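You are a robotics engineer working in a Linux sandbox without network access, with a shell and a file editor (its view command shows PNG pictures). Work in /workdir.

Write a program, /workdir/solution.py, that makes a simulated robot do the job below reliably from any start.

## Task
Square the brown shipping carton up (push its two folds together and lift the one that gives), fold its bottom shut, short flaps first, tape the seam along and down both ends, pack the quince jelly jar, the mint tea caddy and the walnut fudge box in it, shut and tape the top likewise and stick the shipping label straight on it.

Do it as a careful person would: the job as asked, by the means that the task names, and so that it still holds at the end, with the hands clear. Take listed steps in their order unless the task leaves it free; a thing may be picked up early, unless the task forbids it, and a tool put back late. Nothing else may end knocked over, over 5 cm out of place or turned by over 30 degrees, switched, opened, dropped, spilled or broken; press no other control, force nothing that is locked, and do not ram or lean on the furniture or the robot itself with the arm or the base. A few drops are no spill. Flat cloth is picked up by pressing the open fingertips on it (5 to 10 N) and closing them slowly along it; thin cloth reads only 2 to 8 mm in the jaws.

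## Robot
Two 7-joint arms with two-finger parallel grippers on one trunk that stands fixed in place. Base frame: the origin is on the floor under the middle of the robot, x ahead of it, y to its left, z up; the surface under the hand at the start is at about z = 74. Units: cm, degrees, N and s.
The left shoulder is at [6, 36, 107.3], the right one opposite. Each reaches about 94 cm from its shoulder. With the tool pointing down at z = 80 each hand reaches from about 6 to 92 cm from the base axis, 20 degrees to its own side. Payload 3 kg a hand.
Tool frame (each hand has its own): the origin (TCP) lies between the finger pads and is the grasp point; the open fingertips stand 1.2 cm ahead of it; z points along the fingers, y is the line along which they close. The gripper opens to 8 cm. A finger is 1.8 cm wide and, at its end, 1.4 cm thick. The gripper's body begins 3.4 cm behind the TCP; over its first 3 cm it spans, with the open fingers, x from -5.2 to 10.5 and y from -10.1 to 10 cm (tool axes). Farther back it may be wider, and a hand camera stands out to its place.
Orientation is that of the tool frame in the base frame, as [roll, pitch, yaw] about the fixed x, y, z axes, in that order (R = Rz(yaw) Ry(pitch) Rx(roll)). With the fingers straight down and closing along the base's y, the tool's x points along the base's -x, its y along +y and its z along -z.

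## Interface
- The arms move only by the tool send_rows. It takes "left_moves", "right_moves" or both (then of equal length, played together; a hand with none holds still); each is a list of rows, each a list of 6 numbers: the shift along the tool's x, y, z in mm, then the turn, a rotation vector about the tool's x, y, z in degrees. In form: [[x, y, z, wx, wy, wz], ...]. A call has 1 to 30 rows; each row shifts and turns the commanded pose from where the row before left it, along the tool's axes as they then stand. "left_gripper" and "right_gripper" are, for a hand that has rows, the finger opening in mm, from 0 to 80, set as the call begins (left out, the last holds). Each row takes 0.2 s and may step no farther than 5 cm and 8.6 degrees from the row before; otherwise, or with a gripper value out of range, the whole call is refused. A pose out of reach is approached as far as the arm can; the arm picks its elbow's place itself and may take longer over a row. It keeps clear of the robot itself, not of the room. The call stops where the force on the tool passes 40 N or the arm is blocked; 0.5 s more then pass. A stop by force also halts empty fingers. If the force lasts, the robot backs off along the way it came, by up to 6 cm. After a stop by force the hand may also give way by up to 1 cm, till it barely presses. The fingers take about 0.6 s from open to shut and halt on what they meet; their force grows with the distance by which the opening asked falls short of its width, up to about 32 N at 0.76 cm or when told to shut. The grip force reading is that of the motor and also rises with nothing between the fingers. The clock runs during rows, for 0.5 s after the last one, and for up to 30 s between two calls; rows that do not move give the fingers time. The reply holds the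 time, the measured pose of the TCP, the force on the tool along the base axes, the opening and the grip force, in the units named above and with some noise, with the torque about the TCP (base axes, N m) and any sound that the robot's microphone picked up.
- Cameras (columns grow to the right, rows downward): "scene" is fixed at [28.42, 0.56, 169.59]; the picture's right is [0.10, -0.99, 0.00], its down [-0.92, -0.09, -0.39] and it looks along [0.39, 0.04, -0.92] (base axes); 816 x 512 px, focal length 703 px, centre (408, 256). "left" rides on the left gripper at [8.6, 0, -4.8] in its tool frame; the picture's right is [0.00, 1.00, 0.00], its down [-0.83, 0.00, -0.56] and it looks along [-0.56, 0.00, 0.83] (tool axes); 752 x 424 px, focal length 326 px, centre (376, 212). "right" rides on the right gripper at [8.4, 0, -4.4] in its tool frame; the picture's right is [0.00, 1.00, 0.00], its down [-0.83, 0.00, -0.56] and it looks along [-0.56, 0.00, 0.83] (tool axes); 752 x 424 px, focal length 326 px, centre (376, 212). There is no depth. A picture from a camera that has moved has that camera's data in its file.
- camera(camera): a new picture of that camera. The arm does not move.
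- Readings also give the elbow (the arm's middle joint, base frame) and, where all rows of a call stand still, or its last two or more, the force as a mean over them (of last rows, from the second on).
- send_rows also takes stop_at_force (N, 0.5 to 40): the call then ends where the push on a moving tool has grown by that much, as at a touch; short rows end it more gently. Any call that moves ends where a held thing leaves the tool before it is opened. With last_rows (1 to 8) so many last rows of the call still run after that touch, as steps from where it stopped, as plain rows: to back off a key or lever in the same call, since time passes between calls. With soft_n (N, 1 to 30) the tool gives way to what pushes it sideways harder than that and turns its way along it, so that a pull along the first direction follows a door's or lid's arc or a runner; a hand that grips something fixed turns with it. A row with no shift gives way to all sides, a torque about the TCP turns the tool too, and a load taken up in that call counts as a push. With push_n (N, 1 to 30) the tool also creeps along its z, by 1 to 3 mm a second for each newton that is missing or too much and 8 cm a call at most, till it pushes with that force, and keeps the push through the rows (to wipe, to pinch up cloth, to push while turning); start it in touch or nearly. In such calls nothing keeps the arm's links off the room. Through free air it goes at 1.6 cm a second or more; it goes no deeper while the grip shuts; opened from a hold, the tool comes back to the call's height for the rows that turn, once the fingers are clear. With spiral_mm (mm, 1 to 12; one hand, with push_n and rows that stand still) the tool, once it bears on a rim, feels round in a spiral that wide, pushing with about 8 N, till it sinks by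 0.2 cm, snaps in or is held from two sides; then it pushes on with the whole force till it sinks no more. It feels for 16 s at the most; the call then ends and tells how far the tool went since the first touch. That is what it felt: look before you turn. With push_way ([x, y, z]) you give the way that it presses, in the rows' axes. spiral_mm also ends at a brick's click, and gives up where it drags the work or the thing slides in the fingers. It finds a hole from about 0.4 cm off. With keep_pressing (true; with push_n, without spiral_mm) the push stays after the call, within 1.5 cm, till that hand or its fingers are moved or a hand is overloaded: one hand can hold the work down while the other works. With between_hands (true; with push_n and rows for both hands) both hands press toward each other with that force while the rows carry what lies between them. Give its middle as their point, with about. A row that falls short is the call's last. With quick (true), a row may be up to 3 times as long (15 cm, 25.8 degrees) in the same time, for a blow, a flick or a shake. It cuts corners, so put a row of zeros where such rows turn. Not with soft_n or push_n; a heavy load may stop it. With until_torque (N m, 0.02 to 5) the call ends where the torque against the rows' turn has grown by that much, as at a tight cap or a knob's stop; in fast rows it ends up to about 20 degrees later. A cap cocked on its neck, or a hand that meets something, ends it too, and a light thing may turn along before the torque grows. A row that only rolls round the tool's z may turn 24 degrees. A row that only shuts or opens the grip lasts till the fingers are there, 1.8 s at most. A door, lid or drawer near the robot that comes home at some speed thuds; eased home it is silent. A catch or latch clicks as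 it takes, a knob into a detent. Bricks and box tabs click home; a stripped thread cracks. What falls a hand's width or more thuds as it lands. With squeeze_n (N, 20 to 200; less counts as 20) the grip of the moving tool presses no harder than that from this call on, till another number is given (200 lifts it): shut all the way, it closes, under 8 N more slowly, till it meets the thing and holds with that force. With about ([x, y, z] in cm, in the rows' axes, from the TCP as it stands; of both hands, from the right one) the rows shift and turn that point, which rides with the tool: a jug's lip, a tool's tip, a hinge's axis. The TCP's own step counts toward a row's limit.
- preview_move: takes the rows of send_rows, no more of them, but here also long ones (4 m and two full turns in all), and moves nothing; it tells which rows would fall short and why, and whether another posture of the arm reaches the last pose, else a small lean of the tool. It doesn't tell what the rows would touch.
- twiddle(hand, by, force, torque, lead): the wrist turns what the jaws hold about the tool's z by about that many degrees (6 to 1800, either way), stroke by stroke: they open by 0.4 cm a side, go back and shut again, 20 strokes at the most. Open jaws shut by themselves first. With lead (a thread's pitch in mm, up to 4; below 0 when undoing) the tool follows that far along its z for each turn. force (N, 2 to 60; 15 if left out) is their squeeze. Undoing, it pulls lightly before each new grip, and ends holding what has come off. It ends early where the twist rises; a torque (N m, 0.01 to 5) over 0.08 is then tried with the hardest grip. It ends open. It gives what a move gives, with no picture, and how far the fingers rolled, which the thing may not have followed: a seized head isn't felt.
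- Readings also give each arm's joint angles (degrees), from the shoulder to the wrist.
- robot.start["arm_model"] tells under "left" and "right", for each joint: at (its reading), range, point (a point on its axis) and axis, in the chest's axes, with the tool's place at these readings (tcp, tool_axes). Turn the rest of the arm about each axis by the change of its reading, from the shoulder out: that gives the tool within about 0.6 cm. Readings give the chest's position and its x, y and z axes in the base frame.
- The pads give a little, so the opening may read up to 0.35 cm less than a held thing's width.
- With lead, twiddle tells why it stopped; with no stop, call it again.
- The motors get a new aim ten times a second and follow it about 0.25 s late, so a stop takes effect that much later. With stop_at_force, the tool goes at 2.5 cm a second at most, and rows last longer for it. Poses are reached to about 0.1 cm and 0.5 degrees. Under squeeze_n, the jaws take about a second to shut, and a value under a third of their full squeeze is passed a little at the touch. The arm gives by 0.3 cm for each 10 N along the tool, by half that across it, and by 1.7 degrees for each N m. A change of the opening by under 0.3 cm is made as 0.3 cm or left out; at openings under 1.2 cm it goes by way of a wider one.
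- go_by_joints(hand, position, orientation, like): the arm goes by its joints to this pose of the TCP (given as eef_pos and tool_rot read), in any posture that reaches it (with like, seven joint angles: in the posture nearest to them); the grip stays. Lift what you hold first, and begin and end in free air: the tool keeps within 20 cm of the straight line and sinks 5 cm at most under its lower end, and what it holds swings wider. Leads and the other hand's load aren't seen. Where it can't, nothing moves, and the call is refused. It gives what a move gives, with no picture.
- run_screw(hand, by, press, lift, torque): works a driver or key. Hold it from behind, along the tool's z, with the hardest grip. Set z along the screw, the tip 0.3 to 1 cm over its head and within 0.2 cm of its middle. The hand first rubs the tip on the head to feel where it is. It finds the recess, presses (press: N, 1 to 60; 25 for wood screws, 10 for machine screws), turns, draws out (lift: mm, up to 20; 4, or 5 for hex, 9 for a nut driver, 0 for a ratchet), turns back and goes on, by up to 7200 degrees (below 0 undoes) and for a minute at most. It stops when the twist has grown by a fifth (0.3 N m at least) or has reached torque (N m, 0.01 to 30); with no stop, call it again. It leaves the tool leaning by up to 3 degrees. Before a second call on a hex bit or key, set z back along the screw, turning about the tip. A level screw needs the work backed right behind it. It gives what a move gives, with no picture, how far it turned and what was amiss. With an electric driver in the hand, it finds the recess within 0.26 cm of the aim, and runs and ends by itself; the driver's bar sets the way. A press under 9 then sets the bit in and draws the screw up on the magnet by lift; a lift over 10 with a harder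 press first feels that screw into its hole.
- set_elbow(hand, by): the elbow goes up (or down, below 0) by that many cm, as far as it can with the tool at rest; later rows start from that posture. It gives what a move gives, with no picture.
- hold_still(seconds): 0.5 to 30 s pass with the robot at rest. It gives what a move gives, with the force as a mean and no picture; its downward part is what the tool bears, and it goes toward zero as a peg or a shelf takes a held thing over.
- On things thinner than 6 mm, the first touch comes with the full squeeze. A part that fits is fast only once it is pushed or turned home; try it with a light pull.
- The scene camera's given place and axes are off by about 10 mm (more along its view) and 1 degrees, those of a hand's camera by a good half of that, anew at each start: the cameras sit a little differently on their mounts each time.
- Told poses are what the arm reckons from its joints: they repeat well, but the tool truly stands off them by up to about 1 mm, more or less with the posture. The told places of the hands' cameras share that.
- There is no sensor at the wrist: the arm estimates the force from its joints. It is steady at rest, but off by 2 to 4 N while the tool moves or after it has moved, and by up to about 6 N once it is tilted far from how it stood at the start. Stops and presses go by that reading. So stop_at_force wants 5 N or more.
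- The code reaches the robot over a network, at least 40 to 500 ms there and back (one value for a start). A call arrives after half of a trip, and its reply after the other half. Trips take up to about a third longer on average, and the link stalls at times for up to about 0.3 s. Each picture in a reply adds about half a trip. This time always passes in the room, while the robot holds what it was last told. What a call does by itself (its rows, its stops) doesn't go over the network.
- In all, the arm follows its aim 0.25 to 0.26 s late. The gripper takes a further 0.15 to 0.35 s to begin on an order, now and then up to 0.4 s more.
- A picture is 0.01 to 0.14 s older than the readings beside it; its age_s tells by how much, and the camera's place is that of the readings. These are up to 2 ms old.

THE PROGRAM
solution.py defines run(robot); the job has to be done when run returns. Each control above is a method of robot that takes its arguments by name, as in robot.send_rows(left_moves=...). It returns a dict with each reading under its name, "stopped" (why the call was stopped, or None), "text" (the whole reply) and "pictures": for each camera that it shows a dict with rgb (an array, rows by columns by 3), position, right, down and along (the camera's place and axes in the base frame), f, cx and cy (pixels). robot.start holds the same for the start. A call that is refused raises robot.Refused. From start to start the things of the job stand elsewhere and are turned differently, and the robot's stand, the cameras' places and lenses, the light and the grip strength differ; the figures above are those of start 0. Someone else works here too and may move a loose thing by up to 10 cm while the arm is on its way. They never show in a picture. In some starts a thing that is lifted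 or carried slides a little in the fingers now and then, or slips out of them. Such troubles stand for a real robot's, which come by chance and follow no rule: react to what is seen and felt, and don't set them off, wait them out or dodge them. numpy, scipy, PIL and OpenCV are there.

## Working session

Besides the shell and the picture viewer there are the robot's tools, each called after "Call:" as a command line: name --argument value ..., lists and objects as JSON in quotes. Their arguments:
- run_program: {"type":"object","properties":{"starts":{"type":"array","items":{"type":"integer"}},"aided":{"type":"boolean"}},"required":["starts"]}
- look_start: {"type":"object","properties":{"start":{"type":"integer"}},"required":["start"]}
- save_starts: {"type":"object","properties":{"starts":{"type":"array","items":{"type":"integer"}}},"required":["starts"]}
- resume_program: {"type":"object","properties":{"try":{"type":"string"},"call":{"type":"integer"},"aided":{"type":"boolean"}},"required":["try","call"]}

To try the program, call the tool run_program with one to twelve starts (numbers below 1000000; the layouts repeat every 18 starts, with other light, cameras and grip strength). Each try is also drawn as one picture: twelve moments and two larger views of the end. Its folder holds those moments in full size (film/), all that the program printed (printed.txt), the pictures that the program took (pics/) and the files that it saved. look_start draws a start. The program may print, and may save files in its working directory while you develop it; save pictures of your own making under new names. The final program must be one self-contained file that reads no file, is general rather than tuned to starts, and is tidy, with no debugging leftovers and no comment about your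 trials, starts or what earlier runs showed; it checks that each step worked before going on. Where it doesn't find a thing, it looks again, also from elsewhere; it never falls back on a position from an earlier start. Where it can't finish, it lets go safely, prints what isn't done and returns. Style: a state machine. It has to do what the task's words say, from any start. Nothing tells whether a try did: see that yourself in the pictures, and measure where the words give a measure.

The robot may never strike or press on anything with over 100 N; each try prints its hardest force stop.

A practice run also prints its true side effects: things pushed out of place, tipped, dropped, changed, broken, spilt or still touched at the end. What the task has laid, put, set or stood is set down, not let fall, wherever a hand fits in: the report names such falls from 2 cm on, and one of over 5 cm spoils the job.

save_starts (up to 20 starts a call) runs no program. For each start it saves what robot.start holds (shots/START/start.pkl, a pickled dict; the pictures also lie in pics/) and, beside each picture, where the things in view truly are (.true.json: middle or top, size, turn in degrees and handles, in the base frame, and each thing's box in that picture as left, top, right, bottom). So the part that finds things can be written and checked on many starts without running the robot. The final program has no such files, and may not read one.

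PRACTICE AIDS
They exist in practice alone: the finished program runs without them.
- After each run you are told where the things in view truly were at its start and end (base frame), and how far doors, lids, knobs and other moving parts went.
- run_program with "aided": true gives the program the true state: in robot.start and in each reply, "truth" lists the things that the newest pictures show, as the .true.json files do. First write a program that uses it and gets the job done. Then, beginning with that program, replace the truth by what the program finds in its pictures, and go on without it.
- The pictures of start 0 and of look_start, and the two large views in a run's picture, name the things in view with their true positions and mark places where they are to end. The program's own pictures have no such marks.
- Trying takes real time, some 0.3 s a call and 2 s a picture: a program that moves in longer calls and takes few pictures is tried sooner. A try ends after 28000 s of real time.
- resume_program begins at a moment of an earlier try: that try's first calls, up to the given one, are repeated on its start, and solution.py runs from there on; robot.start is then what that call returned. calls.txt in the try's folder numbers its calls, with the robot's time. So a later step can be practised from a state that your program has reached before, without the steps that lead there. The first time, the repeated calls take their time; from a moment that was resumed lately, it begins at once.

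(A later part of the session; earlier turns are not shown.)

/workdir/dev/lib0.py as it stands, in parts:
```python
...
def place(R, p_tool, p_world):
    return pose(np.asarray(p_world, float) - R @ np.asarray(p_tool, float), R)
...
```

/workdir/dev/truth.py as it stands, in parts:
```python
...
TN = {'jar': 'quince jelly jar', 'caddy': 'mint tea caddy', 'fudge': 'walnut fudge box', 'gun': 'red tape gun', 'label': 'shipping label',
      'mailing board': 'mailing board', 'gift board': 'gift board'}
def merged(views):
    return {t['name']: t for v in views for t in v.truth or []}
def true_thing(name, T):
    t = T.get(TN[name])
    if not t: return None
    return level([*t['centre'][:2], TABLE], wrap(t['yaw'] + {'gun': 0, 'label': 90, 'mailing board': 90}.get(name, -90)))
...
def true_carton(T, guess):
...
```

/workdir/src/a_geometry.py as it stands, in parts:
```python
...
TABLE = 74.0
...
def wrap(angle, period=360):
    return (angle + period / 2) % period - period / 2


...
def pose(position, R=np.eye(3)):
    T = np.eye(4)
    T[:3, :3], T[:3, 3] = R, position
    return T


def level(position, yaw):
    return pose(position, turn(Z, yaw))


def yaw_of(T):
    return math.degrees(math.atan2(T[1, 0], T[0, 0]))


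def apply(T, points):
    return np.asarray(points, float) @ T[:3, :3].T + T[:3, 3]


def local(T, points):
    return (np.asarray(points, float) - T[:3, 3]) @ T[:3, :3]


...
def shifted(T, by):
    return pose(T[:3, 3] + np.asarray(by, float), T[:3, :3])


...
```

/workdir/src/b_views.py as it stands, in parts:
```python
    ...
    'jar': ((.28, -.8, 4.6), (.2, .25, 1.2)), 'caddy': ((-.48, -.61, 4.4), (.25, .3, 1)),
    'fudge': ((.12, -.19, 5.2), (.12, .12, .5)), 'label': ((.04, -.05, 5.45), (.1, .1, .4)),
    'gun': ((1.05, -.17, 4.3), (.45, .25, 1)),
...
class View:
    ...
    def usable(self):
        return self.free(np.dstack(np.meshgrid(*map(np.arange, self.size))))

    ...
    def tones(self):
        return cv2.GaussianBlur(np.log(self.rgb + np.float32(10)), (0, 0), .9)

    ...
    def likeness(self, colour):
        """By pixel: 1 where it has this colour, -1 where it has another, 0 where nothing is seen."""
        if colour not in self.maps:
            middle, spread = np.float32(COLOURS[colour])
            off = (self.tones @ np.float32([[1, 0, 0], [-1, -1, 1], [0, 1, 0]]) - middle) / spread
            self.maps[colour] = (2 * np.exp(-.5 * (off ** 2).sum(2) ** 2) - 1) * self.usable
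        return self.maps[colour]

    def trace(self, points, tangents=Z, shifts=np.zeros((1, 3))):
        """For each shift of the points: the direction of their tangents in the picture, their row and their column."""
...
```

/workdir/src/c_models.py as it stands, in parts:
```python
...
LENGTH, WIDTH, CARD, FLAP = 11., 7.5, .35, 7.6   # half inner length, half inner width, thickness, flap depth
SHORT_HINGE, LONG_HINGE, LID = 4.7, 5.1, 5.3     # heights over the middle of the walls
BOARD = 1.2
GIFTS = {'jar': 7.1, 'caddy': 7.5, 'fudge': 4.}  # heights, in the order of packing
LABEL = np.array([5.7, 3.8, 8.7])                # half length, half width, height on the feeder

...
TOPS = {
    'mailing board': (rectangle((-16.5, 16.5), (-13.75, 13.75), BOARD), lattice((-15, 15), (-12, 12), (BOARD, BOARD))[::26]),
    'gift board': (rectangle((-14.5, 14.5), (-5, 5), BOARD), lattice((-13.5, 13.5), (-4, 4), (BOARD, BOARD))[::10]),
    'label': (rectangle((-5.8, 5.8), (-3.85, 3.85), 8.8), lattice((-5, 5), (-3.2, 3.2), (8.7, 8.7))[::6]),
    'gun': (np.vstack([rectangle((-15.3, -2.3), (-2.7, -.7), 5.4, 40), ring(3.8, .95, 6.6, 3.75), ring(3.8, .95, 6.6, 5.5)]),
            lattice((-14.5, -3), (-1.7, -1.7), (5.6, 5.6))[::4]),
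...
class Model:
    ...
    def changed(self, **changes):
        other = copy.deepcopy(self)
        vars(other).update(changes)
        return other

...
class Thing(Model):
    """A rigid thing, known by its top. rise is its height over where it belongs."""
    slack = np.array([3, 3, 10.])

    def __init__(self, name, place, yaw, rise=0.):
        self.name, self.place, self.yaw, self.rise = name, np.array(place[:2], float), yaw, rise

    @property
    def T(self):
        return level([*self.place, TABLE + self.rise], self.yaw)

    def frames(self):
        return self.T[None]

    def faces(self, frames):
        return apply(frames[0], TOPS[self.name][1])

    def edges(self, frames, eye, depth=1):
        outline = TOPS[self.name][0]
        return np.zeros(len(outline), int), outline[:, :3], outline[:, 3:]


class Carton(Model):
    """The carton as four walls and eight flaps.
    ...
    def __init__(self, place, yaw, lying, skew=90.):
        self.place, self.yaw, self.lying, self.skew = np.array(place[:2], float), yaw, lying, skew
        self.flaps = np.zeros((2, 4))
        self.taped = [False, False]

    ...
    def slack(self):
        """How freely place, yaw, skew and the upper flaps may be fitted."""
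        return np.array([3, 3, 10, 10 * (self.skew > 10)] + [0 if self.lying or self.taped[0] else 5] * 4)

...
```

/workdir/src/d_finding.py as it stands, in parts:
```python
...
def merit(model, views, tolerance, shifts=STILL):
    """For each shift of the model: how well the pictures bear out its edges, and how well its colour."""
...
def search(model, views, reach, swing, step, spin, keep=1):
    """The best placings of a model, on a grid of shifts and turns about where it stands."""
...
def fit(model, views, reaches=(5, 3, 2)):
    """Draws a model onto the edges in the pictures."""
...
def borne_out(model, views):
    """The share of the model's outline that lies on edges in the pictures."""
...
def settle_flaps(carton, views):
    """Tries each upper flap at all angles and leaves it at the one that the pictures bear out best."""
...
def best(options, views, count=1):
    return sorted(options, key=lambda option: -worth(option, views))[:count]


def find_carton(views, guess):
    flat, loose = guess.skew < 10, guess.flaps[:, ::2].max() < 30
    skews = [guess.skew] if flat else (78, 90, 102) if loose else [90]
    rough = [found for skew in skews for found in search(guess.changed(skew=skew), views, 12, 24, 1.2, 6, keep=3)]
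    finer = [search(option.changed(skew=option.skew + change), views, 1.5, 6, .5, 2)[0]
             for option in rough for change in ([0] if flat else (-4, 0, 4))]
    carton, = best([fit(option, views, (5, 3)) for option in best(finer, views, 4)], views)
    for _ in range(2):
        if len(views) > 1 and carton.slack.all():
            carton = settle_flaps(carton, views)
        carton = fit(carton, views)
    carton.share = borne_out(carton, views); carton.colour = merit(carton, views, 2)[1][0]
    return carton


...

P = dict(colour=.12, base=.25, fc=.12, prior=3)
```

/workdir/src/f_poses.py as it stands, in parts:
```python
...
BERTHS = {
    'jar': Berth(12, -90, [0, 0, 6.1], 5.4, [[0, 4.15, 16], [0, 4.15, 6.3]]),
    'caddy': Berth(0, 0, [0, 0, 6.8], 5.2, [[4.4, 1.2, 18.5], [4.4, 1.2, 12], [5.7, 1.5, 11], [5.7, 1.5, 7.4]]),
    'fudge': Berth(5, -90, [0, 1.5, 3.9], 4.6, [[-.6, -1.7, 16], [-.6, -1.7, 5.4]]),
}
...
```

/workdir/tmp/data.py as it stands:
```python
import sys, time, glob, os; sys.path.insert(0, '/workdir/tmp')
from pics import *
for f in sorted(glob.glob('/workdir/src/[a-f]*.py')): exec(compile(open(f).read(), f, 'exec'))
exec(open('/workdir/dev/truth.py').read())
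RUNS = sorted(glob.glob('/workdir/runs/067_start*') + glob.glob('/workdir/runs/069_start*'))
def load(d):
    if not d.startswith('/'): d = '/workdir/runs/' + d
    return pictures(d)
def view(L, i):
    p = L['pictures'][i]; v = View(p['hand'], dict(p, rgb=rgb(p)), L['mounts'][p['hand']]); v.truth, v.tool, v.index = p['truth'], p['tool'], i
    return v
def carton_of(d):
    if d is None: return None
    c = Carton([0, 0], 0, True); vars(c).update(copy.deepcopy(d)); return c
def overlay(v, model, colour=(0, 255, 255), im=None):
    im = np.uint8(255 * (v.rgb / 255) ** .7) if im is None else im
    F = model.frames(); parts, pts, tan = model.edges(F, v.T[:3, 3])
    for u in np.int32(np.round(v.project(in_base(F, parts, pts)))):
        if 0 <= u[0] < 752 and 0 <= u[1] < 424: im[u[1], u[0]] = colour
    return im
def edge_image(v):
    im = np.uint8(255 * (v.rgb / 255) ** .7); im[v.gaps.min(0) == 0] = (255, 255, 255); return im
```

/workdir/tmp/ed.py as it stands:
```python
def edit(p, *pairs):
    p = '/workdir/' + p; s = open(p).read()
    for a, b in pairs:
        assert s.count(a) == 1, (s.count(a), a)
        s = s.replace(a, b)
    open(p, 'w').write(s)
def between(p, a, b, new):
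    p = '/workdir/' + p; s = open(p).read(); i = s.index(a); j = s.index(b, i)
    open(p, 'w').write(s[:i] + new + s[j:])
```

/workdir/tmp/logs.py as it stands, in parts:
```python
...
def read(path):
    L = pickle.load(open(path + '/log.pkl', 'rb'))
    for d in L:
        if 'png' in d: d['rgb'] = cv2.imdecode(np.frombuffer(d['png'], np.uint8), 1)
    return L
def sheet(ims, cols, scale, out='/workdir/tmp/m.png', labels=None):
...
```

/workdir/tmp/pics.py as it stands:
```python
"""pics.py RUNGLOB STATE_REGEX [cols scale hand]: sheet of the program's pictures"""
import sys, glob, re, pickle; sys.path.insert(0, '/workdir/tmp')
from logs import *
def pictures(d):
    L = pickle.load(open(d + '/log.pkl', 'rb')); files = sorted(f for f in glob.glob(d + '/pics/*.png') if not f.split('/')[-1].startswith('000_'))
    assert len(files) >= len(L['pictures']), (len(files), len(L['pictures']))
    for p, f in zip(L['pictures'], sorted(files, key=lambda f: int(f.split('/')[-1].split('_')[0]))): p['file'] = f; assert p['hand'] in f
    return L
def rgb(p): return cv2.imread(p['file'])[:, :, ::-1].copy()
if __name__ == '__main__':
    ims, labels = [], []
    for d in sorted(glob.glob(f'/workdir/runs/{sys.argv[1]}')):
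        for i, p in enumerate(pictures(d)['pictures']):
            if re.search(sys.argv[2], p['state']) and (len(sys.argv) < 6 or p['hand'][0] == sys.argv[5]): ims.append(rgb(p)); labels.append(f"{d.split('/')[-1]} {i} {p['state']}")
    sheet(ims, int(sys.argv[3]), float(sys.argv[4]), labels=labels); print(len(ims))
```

View /workdir/tmp/m.png

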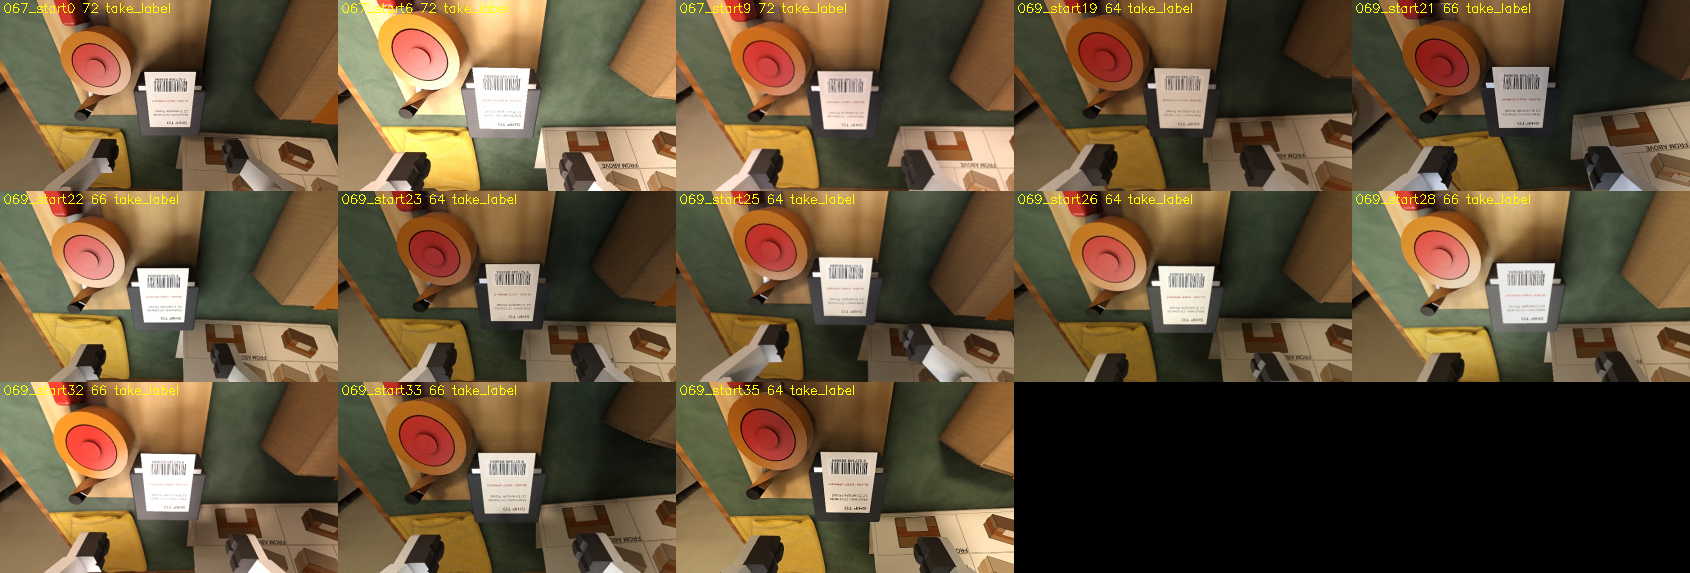

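```bash
cd /workdir && cat > tmp/e.py <<'EOF'
exec(open('/workdir/tmp/ed.py').read())
edit('src/b_views.py', ("'fudge': ((.12, -.19, 5.2), (.12, .12, .5)), 'label': ((.04, -.05, 5.45), (.1, .1, .4)),", "'fudge': ((.12, -.19, 5.2), (.17, .17, .8)), 'label': ((.04, -.05, 5.45), (.15, .15, .7)),"))
edit('src/c_models.py', ("LABEL = np.array", "BOARDS = {'gift board': tuple(GIFTS), 'mailing board': ('gun', 'label')}\nLABEL = np.array"))
between('src/d_finding.py', "def find_carton", "P = dict(", '''def find_carton(views, guess, reach=12, swing=24):
    """The carton near where and as it is guessed to be, or None if the pictures do not bear that out."""
    flat, loose = guess.skew < 10, guess.flaps[:, ::2].max() < 30
    skews = [guess.skew] if flat else (78, 90, 102) if loose else [90]
    rough = [found for skew in skews for found in search(guess.changed(skew=skew), views, reach, swing, 1.2, 6, keep=3)]
    finer = [search(option.changed(skew=option.skew + change), views, 1.5, 6, .5, 2)[0]
             for option in rough for change in ([0] if flat else (-4, 0, 4))]
    carton, = best([fit(option, views, (5, 3)) for option in best(finer, views, 4)], views)
    for _ in range(2):
        if len(views) > 1 and carton.slack.all():
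            carton = settle_flaps(carton, views)
        carton = fit(carton, views)
    return carton if borne_out(carton, views) > .58 else None


def find_thing(name, views, guess, reach=13, swing=45):
    """The pose of a thing near the guessed one and at its height, or None if the pictures show none."""
    radius = np.linalg.norm(TOPS[name][0][:, :2], axis=1).max()
    spin, turns = min(15, 75 / radius), radius > 3
    rough = search(Thing(name, guess), views, reach, swing * turns, min(1.3, radius / 3), spin, keep=5)
    finer = [search(option, views, 1.3, spin * turns, .3, spin / 3)[0] for option in rough]
    thing, = best([fit(option, views) for option in best(finer, views, 4)], views)
    SEEN.append((name, borne_out(thing, views), merit(thing, views, 2)[1][0]))
    if borne_out(thing, views) > .5 and (name in BOARDS or merit(thing, views, 2)[1][0] > 0):
        return thing.T


def find_edge(views):
    """The x of the mat's near edge."""
    xs = np.arange(30, 75, .25)
    rows = np.array([(x, y, TABLE) for x in xs for y in range(-20, 21, 2)])
    mat = sum(view.likeness('mat')[view.trace(rows)[1:]] for view in views).reshape(len(xs), -1).mean(1)
    rise = np.convolve(mat, np.repeat([1, -1], 10), 'valid')
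    return xs[rise.argmax() + 10] if rise.max() > 10 else None


def find_all(views):
    """The mat's edge, the flat carton and the other things by name, each None if it is not seen."""
    middle, table = level([72, 0, TABLE], 0), (26, 56)
    things = {name: find_thing(name, views, middle, table, 90) for names in BOARDS.values() for name in names}
    for board, names in BOARDS.items():
        places = [things[name][:3, 3] for name in names if things[name] is not None]
        things[board] = find_thing(board, views, pose(np.mean(places, 0)), 15, 90) if places else None
    return find_edge(views), find_carton(views, Carton(middle[:3, 3], 0, True, 2), (20, 30), 30), things


def find_stuck_label(views, carton):
    """The pose of the label's middle on the carton's top, or None."""
    T = find_thing('label', views, shifted(carton.T, (LID - LABEL[2]) * Z), 10)
    return None if T is None else shifted(T, LABEL[2] * Z)


def is_taped(views, carton):
    """Whether there is tape on both sides of the seam all along it. Next to bare card it is more orange, or it shines."""
    spots = np.array([[(x, y, LID) for x in np.arange(-10, 10.1)] for y in (-.7, .7, -5, 5)])
    taped = False
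    for view in views:
        spot = view.trace(apply(carton.T, spots.reshape(-1, 3)))[1:]
        _, green, blue = view.tones[spot].reshape(4, -1, 3).T.swapaxes(1, 2)
        bluer, brighter = (tone[:2] - np.median(tone[2:]) for tone in (blue - green, green))
        taped = taped | view.usable[spot].reshape(4, -1)[:2] & ((bluer < -.15) | (bluer > .1) & (brighter > .1))
    SEEN.append(('tape', taped.mean(1)))
    return taped.mean(1).min() > .85


SEEN = []
''')
edit('src/c_models.py', ('''    """A rigid thing, known by its top. rise is its height over where it belongs."""''', '''    """A rigid thing that stands level, known by its top."""'''),
 ('''    def __init__(self, name, place, yaw, rise=0.):
        self.name, self.place, self.yaw, self.rise = name, np.array(place[:2], float), yaw, rise
''', '''    def __init__(self, name, T):
        self.name, self.place, self.height, self.yaw = name, T[:2, 3], T[2, 3], yaw_of(T)
'''), ("level([*self.place, TABLE + self.rise], self.yaw)", "level([*self.place, self.height], self.yaw)"))
EOF
python3 tmp/e.py; cat > tmp/ta.py <<'EOF'
exec(open('/workdir/tmp/data.py').read())
part, n = int(sys.argv[1]), int(sys.argv[2])
for d in RUNS[part::n]:
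    L = load(d); vs = [view(L, i) for i in range(8)]; t = time.time(); SEEN.clear()
    edge, c, things = find_all(vs); t = time.time() - t; M = merged(vs); tc = true_carton(M, Carton([0, 0], 0, True, 2))
    s = '%s t%.0f edge %.1f carton %s' % (d[-7:], t, edge - tc.place[0] + 18, c and np.round([*(c.place - tc.place), c.yaw - tc.yaw, borne_out(c, vs)], 2))
    for name, sh, co in SEEN[-2:]:
        T, U = things[name], true_thing(name, M)
        s += ' | %s %.2f' % (T is not None and np.round([*local(U, T[:3, 3])[:2], wrap(yaw_of(T) - yaw_of(U), 180)], 1), sh)
    s += ' mincol %.2f' % min(x[2] for x in SEEN[:5])
    for f in L['finds']:
        if f['kind'] in ('tape', 'stuck'):
            vs = [view(L, i) for i in f['views']]; c = true_carton(merged(vs), carton_of(f['guess']))
            if f['kind'] == 'tape': is_taped(vs, c); s += ' T%s' % np.round(SEEN[-1][1], 2)
            else:
                T = find_stuck_label(vs, c); s += ' L%s' % (T is not None and np.round([*local(f['out'], T[:3, 3]), wrap(yaw_of(T) - yaw_of(f['out'])), *SEEN[-1][1:]], 1).tolist())
    print(s, flush=True)
EOF
export OMP_NUM_THREADS=1 OPENBLAS_NUM_THREADS=1; time (python3 tmp/ta.py 0 2 & python3 tmp/ta.py 1 2; wait)
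```

```text
_start2 t12 edge 0.0 carton [-0.1   0.09  0.04  0.79] | [-0.1 -0.  -0.4] 0.82 | [-0.2  0.  -0.1] 0.75 mincol 0.37
_start0 t12 edge 0.3 carton [-0.02  0.05  0.21  0.76] | [-0.2 -0.2  0. ] 0.78 | [ 0.1 -0.   0.6] 0.70 mincol 0.43 T[1. 1.] T[1. 1.] L[-0.1, -0.1, 0.1, 0.4, 0.9, 0.9]
_start6 t12 edge 0.0 carton [-0.07 -0.02  0.2   0.77] | [0.  0.1 0.1] 0.84 | [-0.1 -0.2 -0.4] 0.73 mincol 0.20 T[1. 1.] T[1. 1.] L[-0.0, -0.2, 0.0, 0.2, 1.0, 1.0]
_start9 t12 edge 0.3 carton [ 0.05  0.06 -0.01  0.76] | [-0.1  0.   0.2] 0.80 | [ 0.  -0.1  0.1] 0.70 mincol 0.46 T[1. 1.] T[1. 1.] L[0.0, -0.1, 0.0, 0.1, 1.0, 0.9]
start21 t11 edge 0.0 carton [-0.13  0.09  0.03  0.79] | [ 0.1 -0.   0.5] 0.85 | [-0.2  0.1  0.3] 0.71 mincol 0.25 T[1. 1.] T[1. 1.] L[-0.1, -0.1, 0.1, 0.1, 1.0, 0.7] L[-0.2, 0.0, 0.1, 0.1, 1.0, 0.9]
start19 t12 edge 0.1 carton [-0.04  0.03  0.16  0.81] | [0.1 0.  0.3] 0.79 | [-0.1 -0.1 -0.6] 0.73 mincol 0.33 T[1. 1.] T[1. 1.] L[-0.0, -0.0, 0.0, -0.5, 1.0, 0.4] L[-0.1, -0.1, 0.1, -0.2, 1.0, 0.5]
start23 t12 edge 0.0 carton [-0.12  0.11  0.22  0.84] | [ 0.2 -0.   0.4] 0.80 | [-0.1  0.1  0.1] 0.76 mincol 0.35 T[1. 1.] T[1. 1.] L[-0.2, 0.1, 0.1, 0.3, 1.0, 0.8] L[-0.2, 0.1, 0.1, 0.2, 1.0, 0.9]
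start22 t12 edge 0.1 carton [-0.05  0.05  0.15  0.76] | [ 0.1  0.  -0.3] 0.84 | [0.  0.  0.3] 0.72 mincol 0.30 T[1. 1.] T[1. 1.] L[-0.0, -0.0, 0.0, -0.2, 1.0, 1.0] L[0.0, 0.0, 0.1, -0.1, 1.0, 1.0]
start26 t12 edge 0.0 carton [-0.03  0.02  0.    0.78] | [ 0.  -0.   0.2] 0.83 | [-0.  -0.2 -0.3] 0.72 mincol 0.31 T[1. 1.] T[1. 1.] L[0.0, -0.1, 0.1, 0.0, 1.0, 1.0] L[0.0, -0.0, 0.1, 0.0, 1.0, 1.0]
start25 t11 edge 0.3 carton [0.03 0.02 0.48 0.75] | [-0.  -0.  -0.1] 0.80 | [ 0.3 -0.  -0.4] 0.68 mincol 0.13 T[1. 1.] T[1. 1.] L[0.1, -0.0, 0.1, 0.0, 1.0, 1.0] L[0.0, -0.0, 0.1, 0.1, 1.0, 1.0]
start32 t12 edge 0.1 carton [-0.13  0.04  0.55  0.78] | [0.2 0.  0.4] 0.82 | [0.  0.  0.5] 0.71 mincol 0.34 T[1. 1.] T[1. 1.] L[-0.1, -0.1, 0.1, 0.0, 1.0, 1.0] L[-0.1, -0.1, 0.1, 0.1, 1.0, 1.0]
start28 t12 edge 0.0 carton [-0.01  0.1  -0.07  0.81] | [-0.1 -0.  -0.3] 0.85 | [ 0.   0.  -0.2] 0.67 mincol 0.22 T[1. 1.] T[1. 1.] L[0.0, 0.1, 0.0, -0.4, 1.0, 1.0] L[-0.0, 0.1, 0.1, -0.3, 1.0, 1.0]
start35 t12 edge 0.1 carton [0.07 0.08 0.1  0.79] | [ 0.  -0.1 -0.1] 0.75 | [-0.  -0.2 -0.7] 0.73 mincol 0.50 T[1. 1.] T[1. 1.] L[-0.0, -0.1, 0.1, 0.3, 0.9, 0.9] L[-0.0, -0.1, 0.1, 0.2, 0.9, 0.9]
start33 t12 edge 0.3 carton [ 0.15 -0.05  0.27  0.83] | [-0.1  0.1  0.1] 0.84 | [ 0.2 -0.1 -0.4] 0.74 mincol 0.34 T[1. 1.] T[1. 1.] L[0.1, -0.0, 0.1, 0.5, 1.0, 1.0] L[0.1, -0.0, 0.1, 0.5, 1.0, 1.0]
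real	1m28.205s
user	2m52.493s
sys	0m2.092s
```

```bash
cd /workdir && python3 - <<'EOF'
exec(open('/workdir/tmp/data.py').read())
ims=[];labs=[]
for d in RUNS:
    L=load(d)
    for f in L['finds']:
        if f['kind']=='roller':
            v=view(L,f['views'][0]); r,g,b=np.moveaxis(v.tones,2,0); im=v.rgb.copy()
            for m,c in ((r+b-2*g>.3,(0,255,255)),(b-g<-.9,(0,0,255))):
                cs,_=cv2.findContours(np.uint8(m),cv2.RETR_LIST,cv2.CHAIN_APPROX_NONE); cv2.drawContours(im,cs,-1,c,2)
            ims.append(im[:,130:640]); labs.append(d[-7:]); break
sheet(ims,5,.62,labels=labs)
EOF
```

```text
(no output)
```

View /workdir/tmp/m.png

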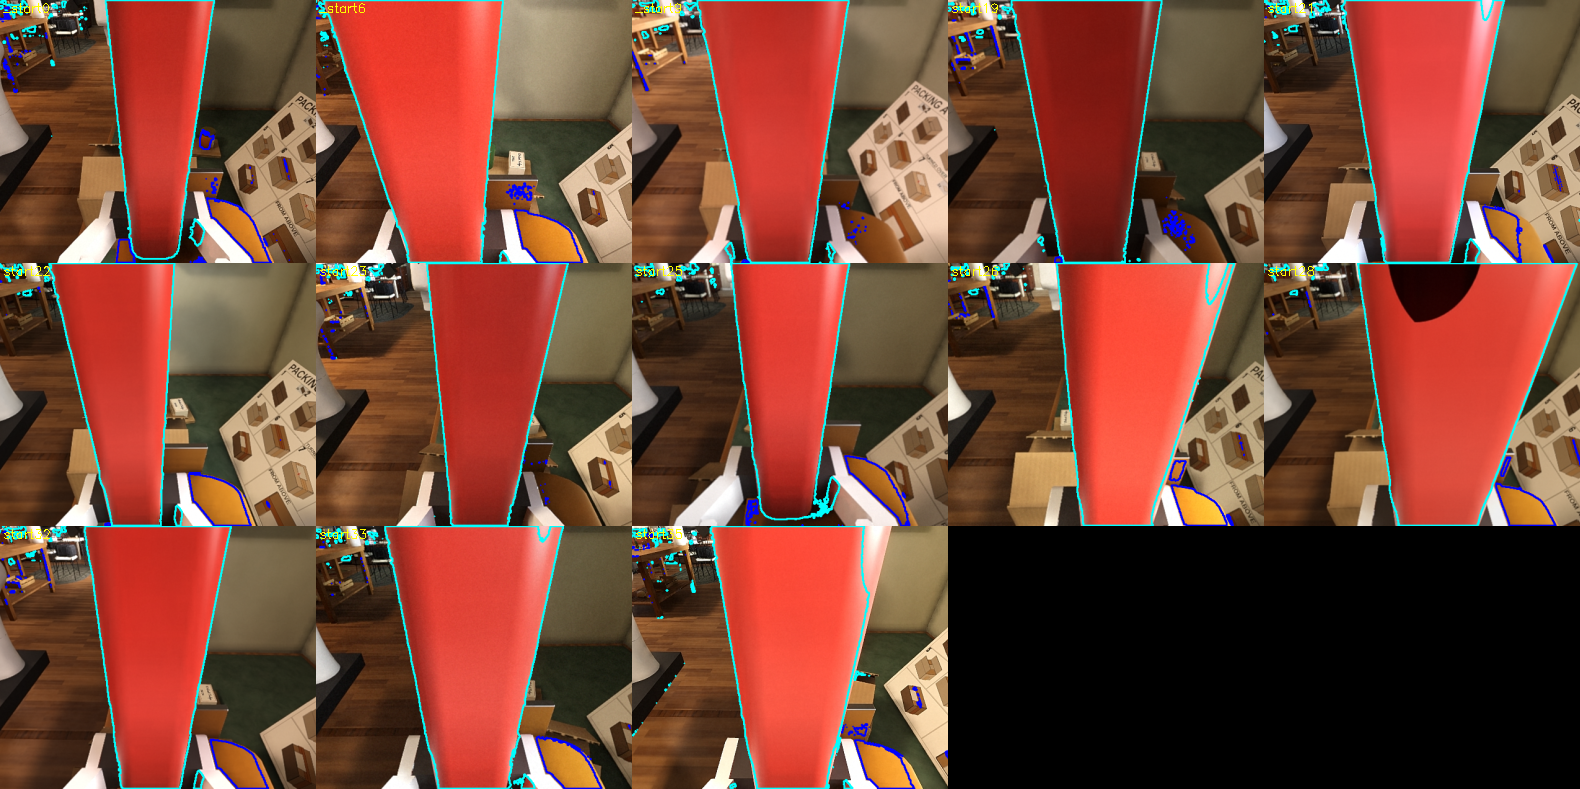

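```bash
cd /workdir && cat > tmp/tg.py <<'EOF'
exec(open('/workdir/tmp/data.py').read())
ims=[]
for d in RUNS:
    L = load(d); fs = [f for f in L['finds'] if f['state'] == 'check_gift']; s = d[-7:]
    for name, f in zip(GIFTS, fs):
        vs = [view(L, i) for i in f['views']]; M = merged(vs); c = true_carton(M, carton_of(f['guess'])); U = true_thing(name, M)
        guess = c.T @ pose([*BERTHS[name].way[-1][:2], -LID + 2 * CARD - BOARD])
        for use in (vs, vs[1:]):
            T = find_thing(name, use, guess @ level([0, 0, 0], 0), 5, 20)
            s += ' | %s %.2f %.2f' % (T is not None and '%.1f' % np.linalg.norm(T[:2, 3] - U[:2, 3]), *SEEN[-1][1:])
        s += ' z%.1f ||' % (M[TN[name]]['centre'][2] - GIFTS[name] / 2 - 74)
    ims += [v.rgb[100:340, 250:500] for v in vs]
    if fs: print(s)
sheet(ims[:16], 8, .9)
EOF
python3 tmp/tg.py
```

```text
_start0 | 0.2 0.75 0.06 | 0.4 0.81 0.72 z0.4 || | False 0.97 -0.03 | 0.1 0.94 0.95 z0.8 || | 0.3 0.61 0.27 | 2.4 0.52 0.24 z0.4 ||
_start6 | False 0.79 -0.05 | 0.6 0.83 0.90 z0.4 || | 0.1 0.94 0.00 | 0.2 0.89 0.86 z0.8 || | 0.3 0.71 0.45 | 2.2 0.62 0.31 z0.4 ||
_start9 | 0.3 0.60 0.11 | 0.4 0.69 0.86 z0.4 || | 0.1 0.89 0.85 | 0.1 0.78 0.98 z0.8 || | 0.2 0.68 0.49 | 2.3 0.55 0.28 z0.4 ||
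start19 | 0.2 0.78 0.55 | 0.4 0.89 0.53 z0.4 || | False 0.88 -0.51 | False 0.89 -0.44 z0.8 || | False 0.68 -0.24 | False 0.60 -0.42 z0.4 ||
start21 | 0.3 0.81 0.02 | 0.5 0.81 0.78 z0.4 || | 0.1 0.96 0.62 | 0.1 0.94 0.85 z0.8 || | 0.4 0.62 0.08 | 2.3 0.69 0.15 z0.4 ||
start22 | False 0.62 -0.01 | 0.4 0.72 0.99 z0.4 || | 0.1 0.96 0.00 | 0.1 0.94 0.99 z0.8 || | 0.1 0.65 0.36 | 2.7 0.57 0.33 z0.4 ||
start23 | 0.4 0.82 0.21 | 0.4 0.94 0.87 z0.4 || | 0.2 0.83 0.03 | False 0.81 -0.06 z0.8 || | False 0.63 -0.14 | False 0.62 -0.22 z0.4 ||
start25 | False 0.68 -0.02 | 0.4 0.86 0.84 z0.4 || | False 0.94 -0.28 | 0.2 0.89 0.47 z0.8 || | 0.3 0.67 0.23 | 0.1 0.57 0.26 z0.4 ||
start26 | 0.4 0.78 0.18 | 0.4 0.83 0.87 z0.4 || | 0.1 0.92 0.38 | 0.1 0.83 0.87 z0.8 || | 0.2 0.68 0.27 | 0.2 0.52 0.32 z0.4 ||
start28 | False 0.72 -0.05 | 0.3 0.78 0.91 z0.4 || | False 0.99 -0.01 | 0.2 0.89 0.98 z0.8 || | 0.3 0.67 0.33 | 0.1 0.60 0.43 z0.4 ||
start32 | 0.1 0.85 0.43 | 0.3 0.92 0.70 z0.4 || | False 0.88 -0.17 | False 0.78 -0.02 z0.8 || | 0.3 0.58 0.35 | 3.0 0.62 0.24 z0.4 ||
start33 | 0.2 0.89 0.10 | 0.3 0.92 0.65 z0.4 || | 0.1 0.85 0.22 | 0.2 0.92 0.17 z0.8 || | 0.1 0.68 0.42 | False 0.69 -0.12 z0.4 ||
start35 | 0.2 0.74 0.49 | 0.3 0.81 0.63 z0.4 || | 0.1 0.89 0.98 | 0.1 0.86 0.98 z0.8 || | 0.3 0.64 0.40 | 3.2 0.64 0.28 z0.4 ||
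```

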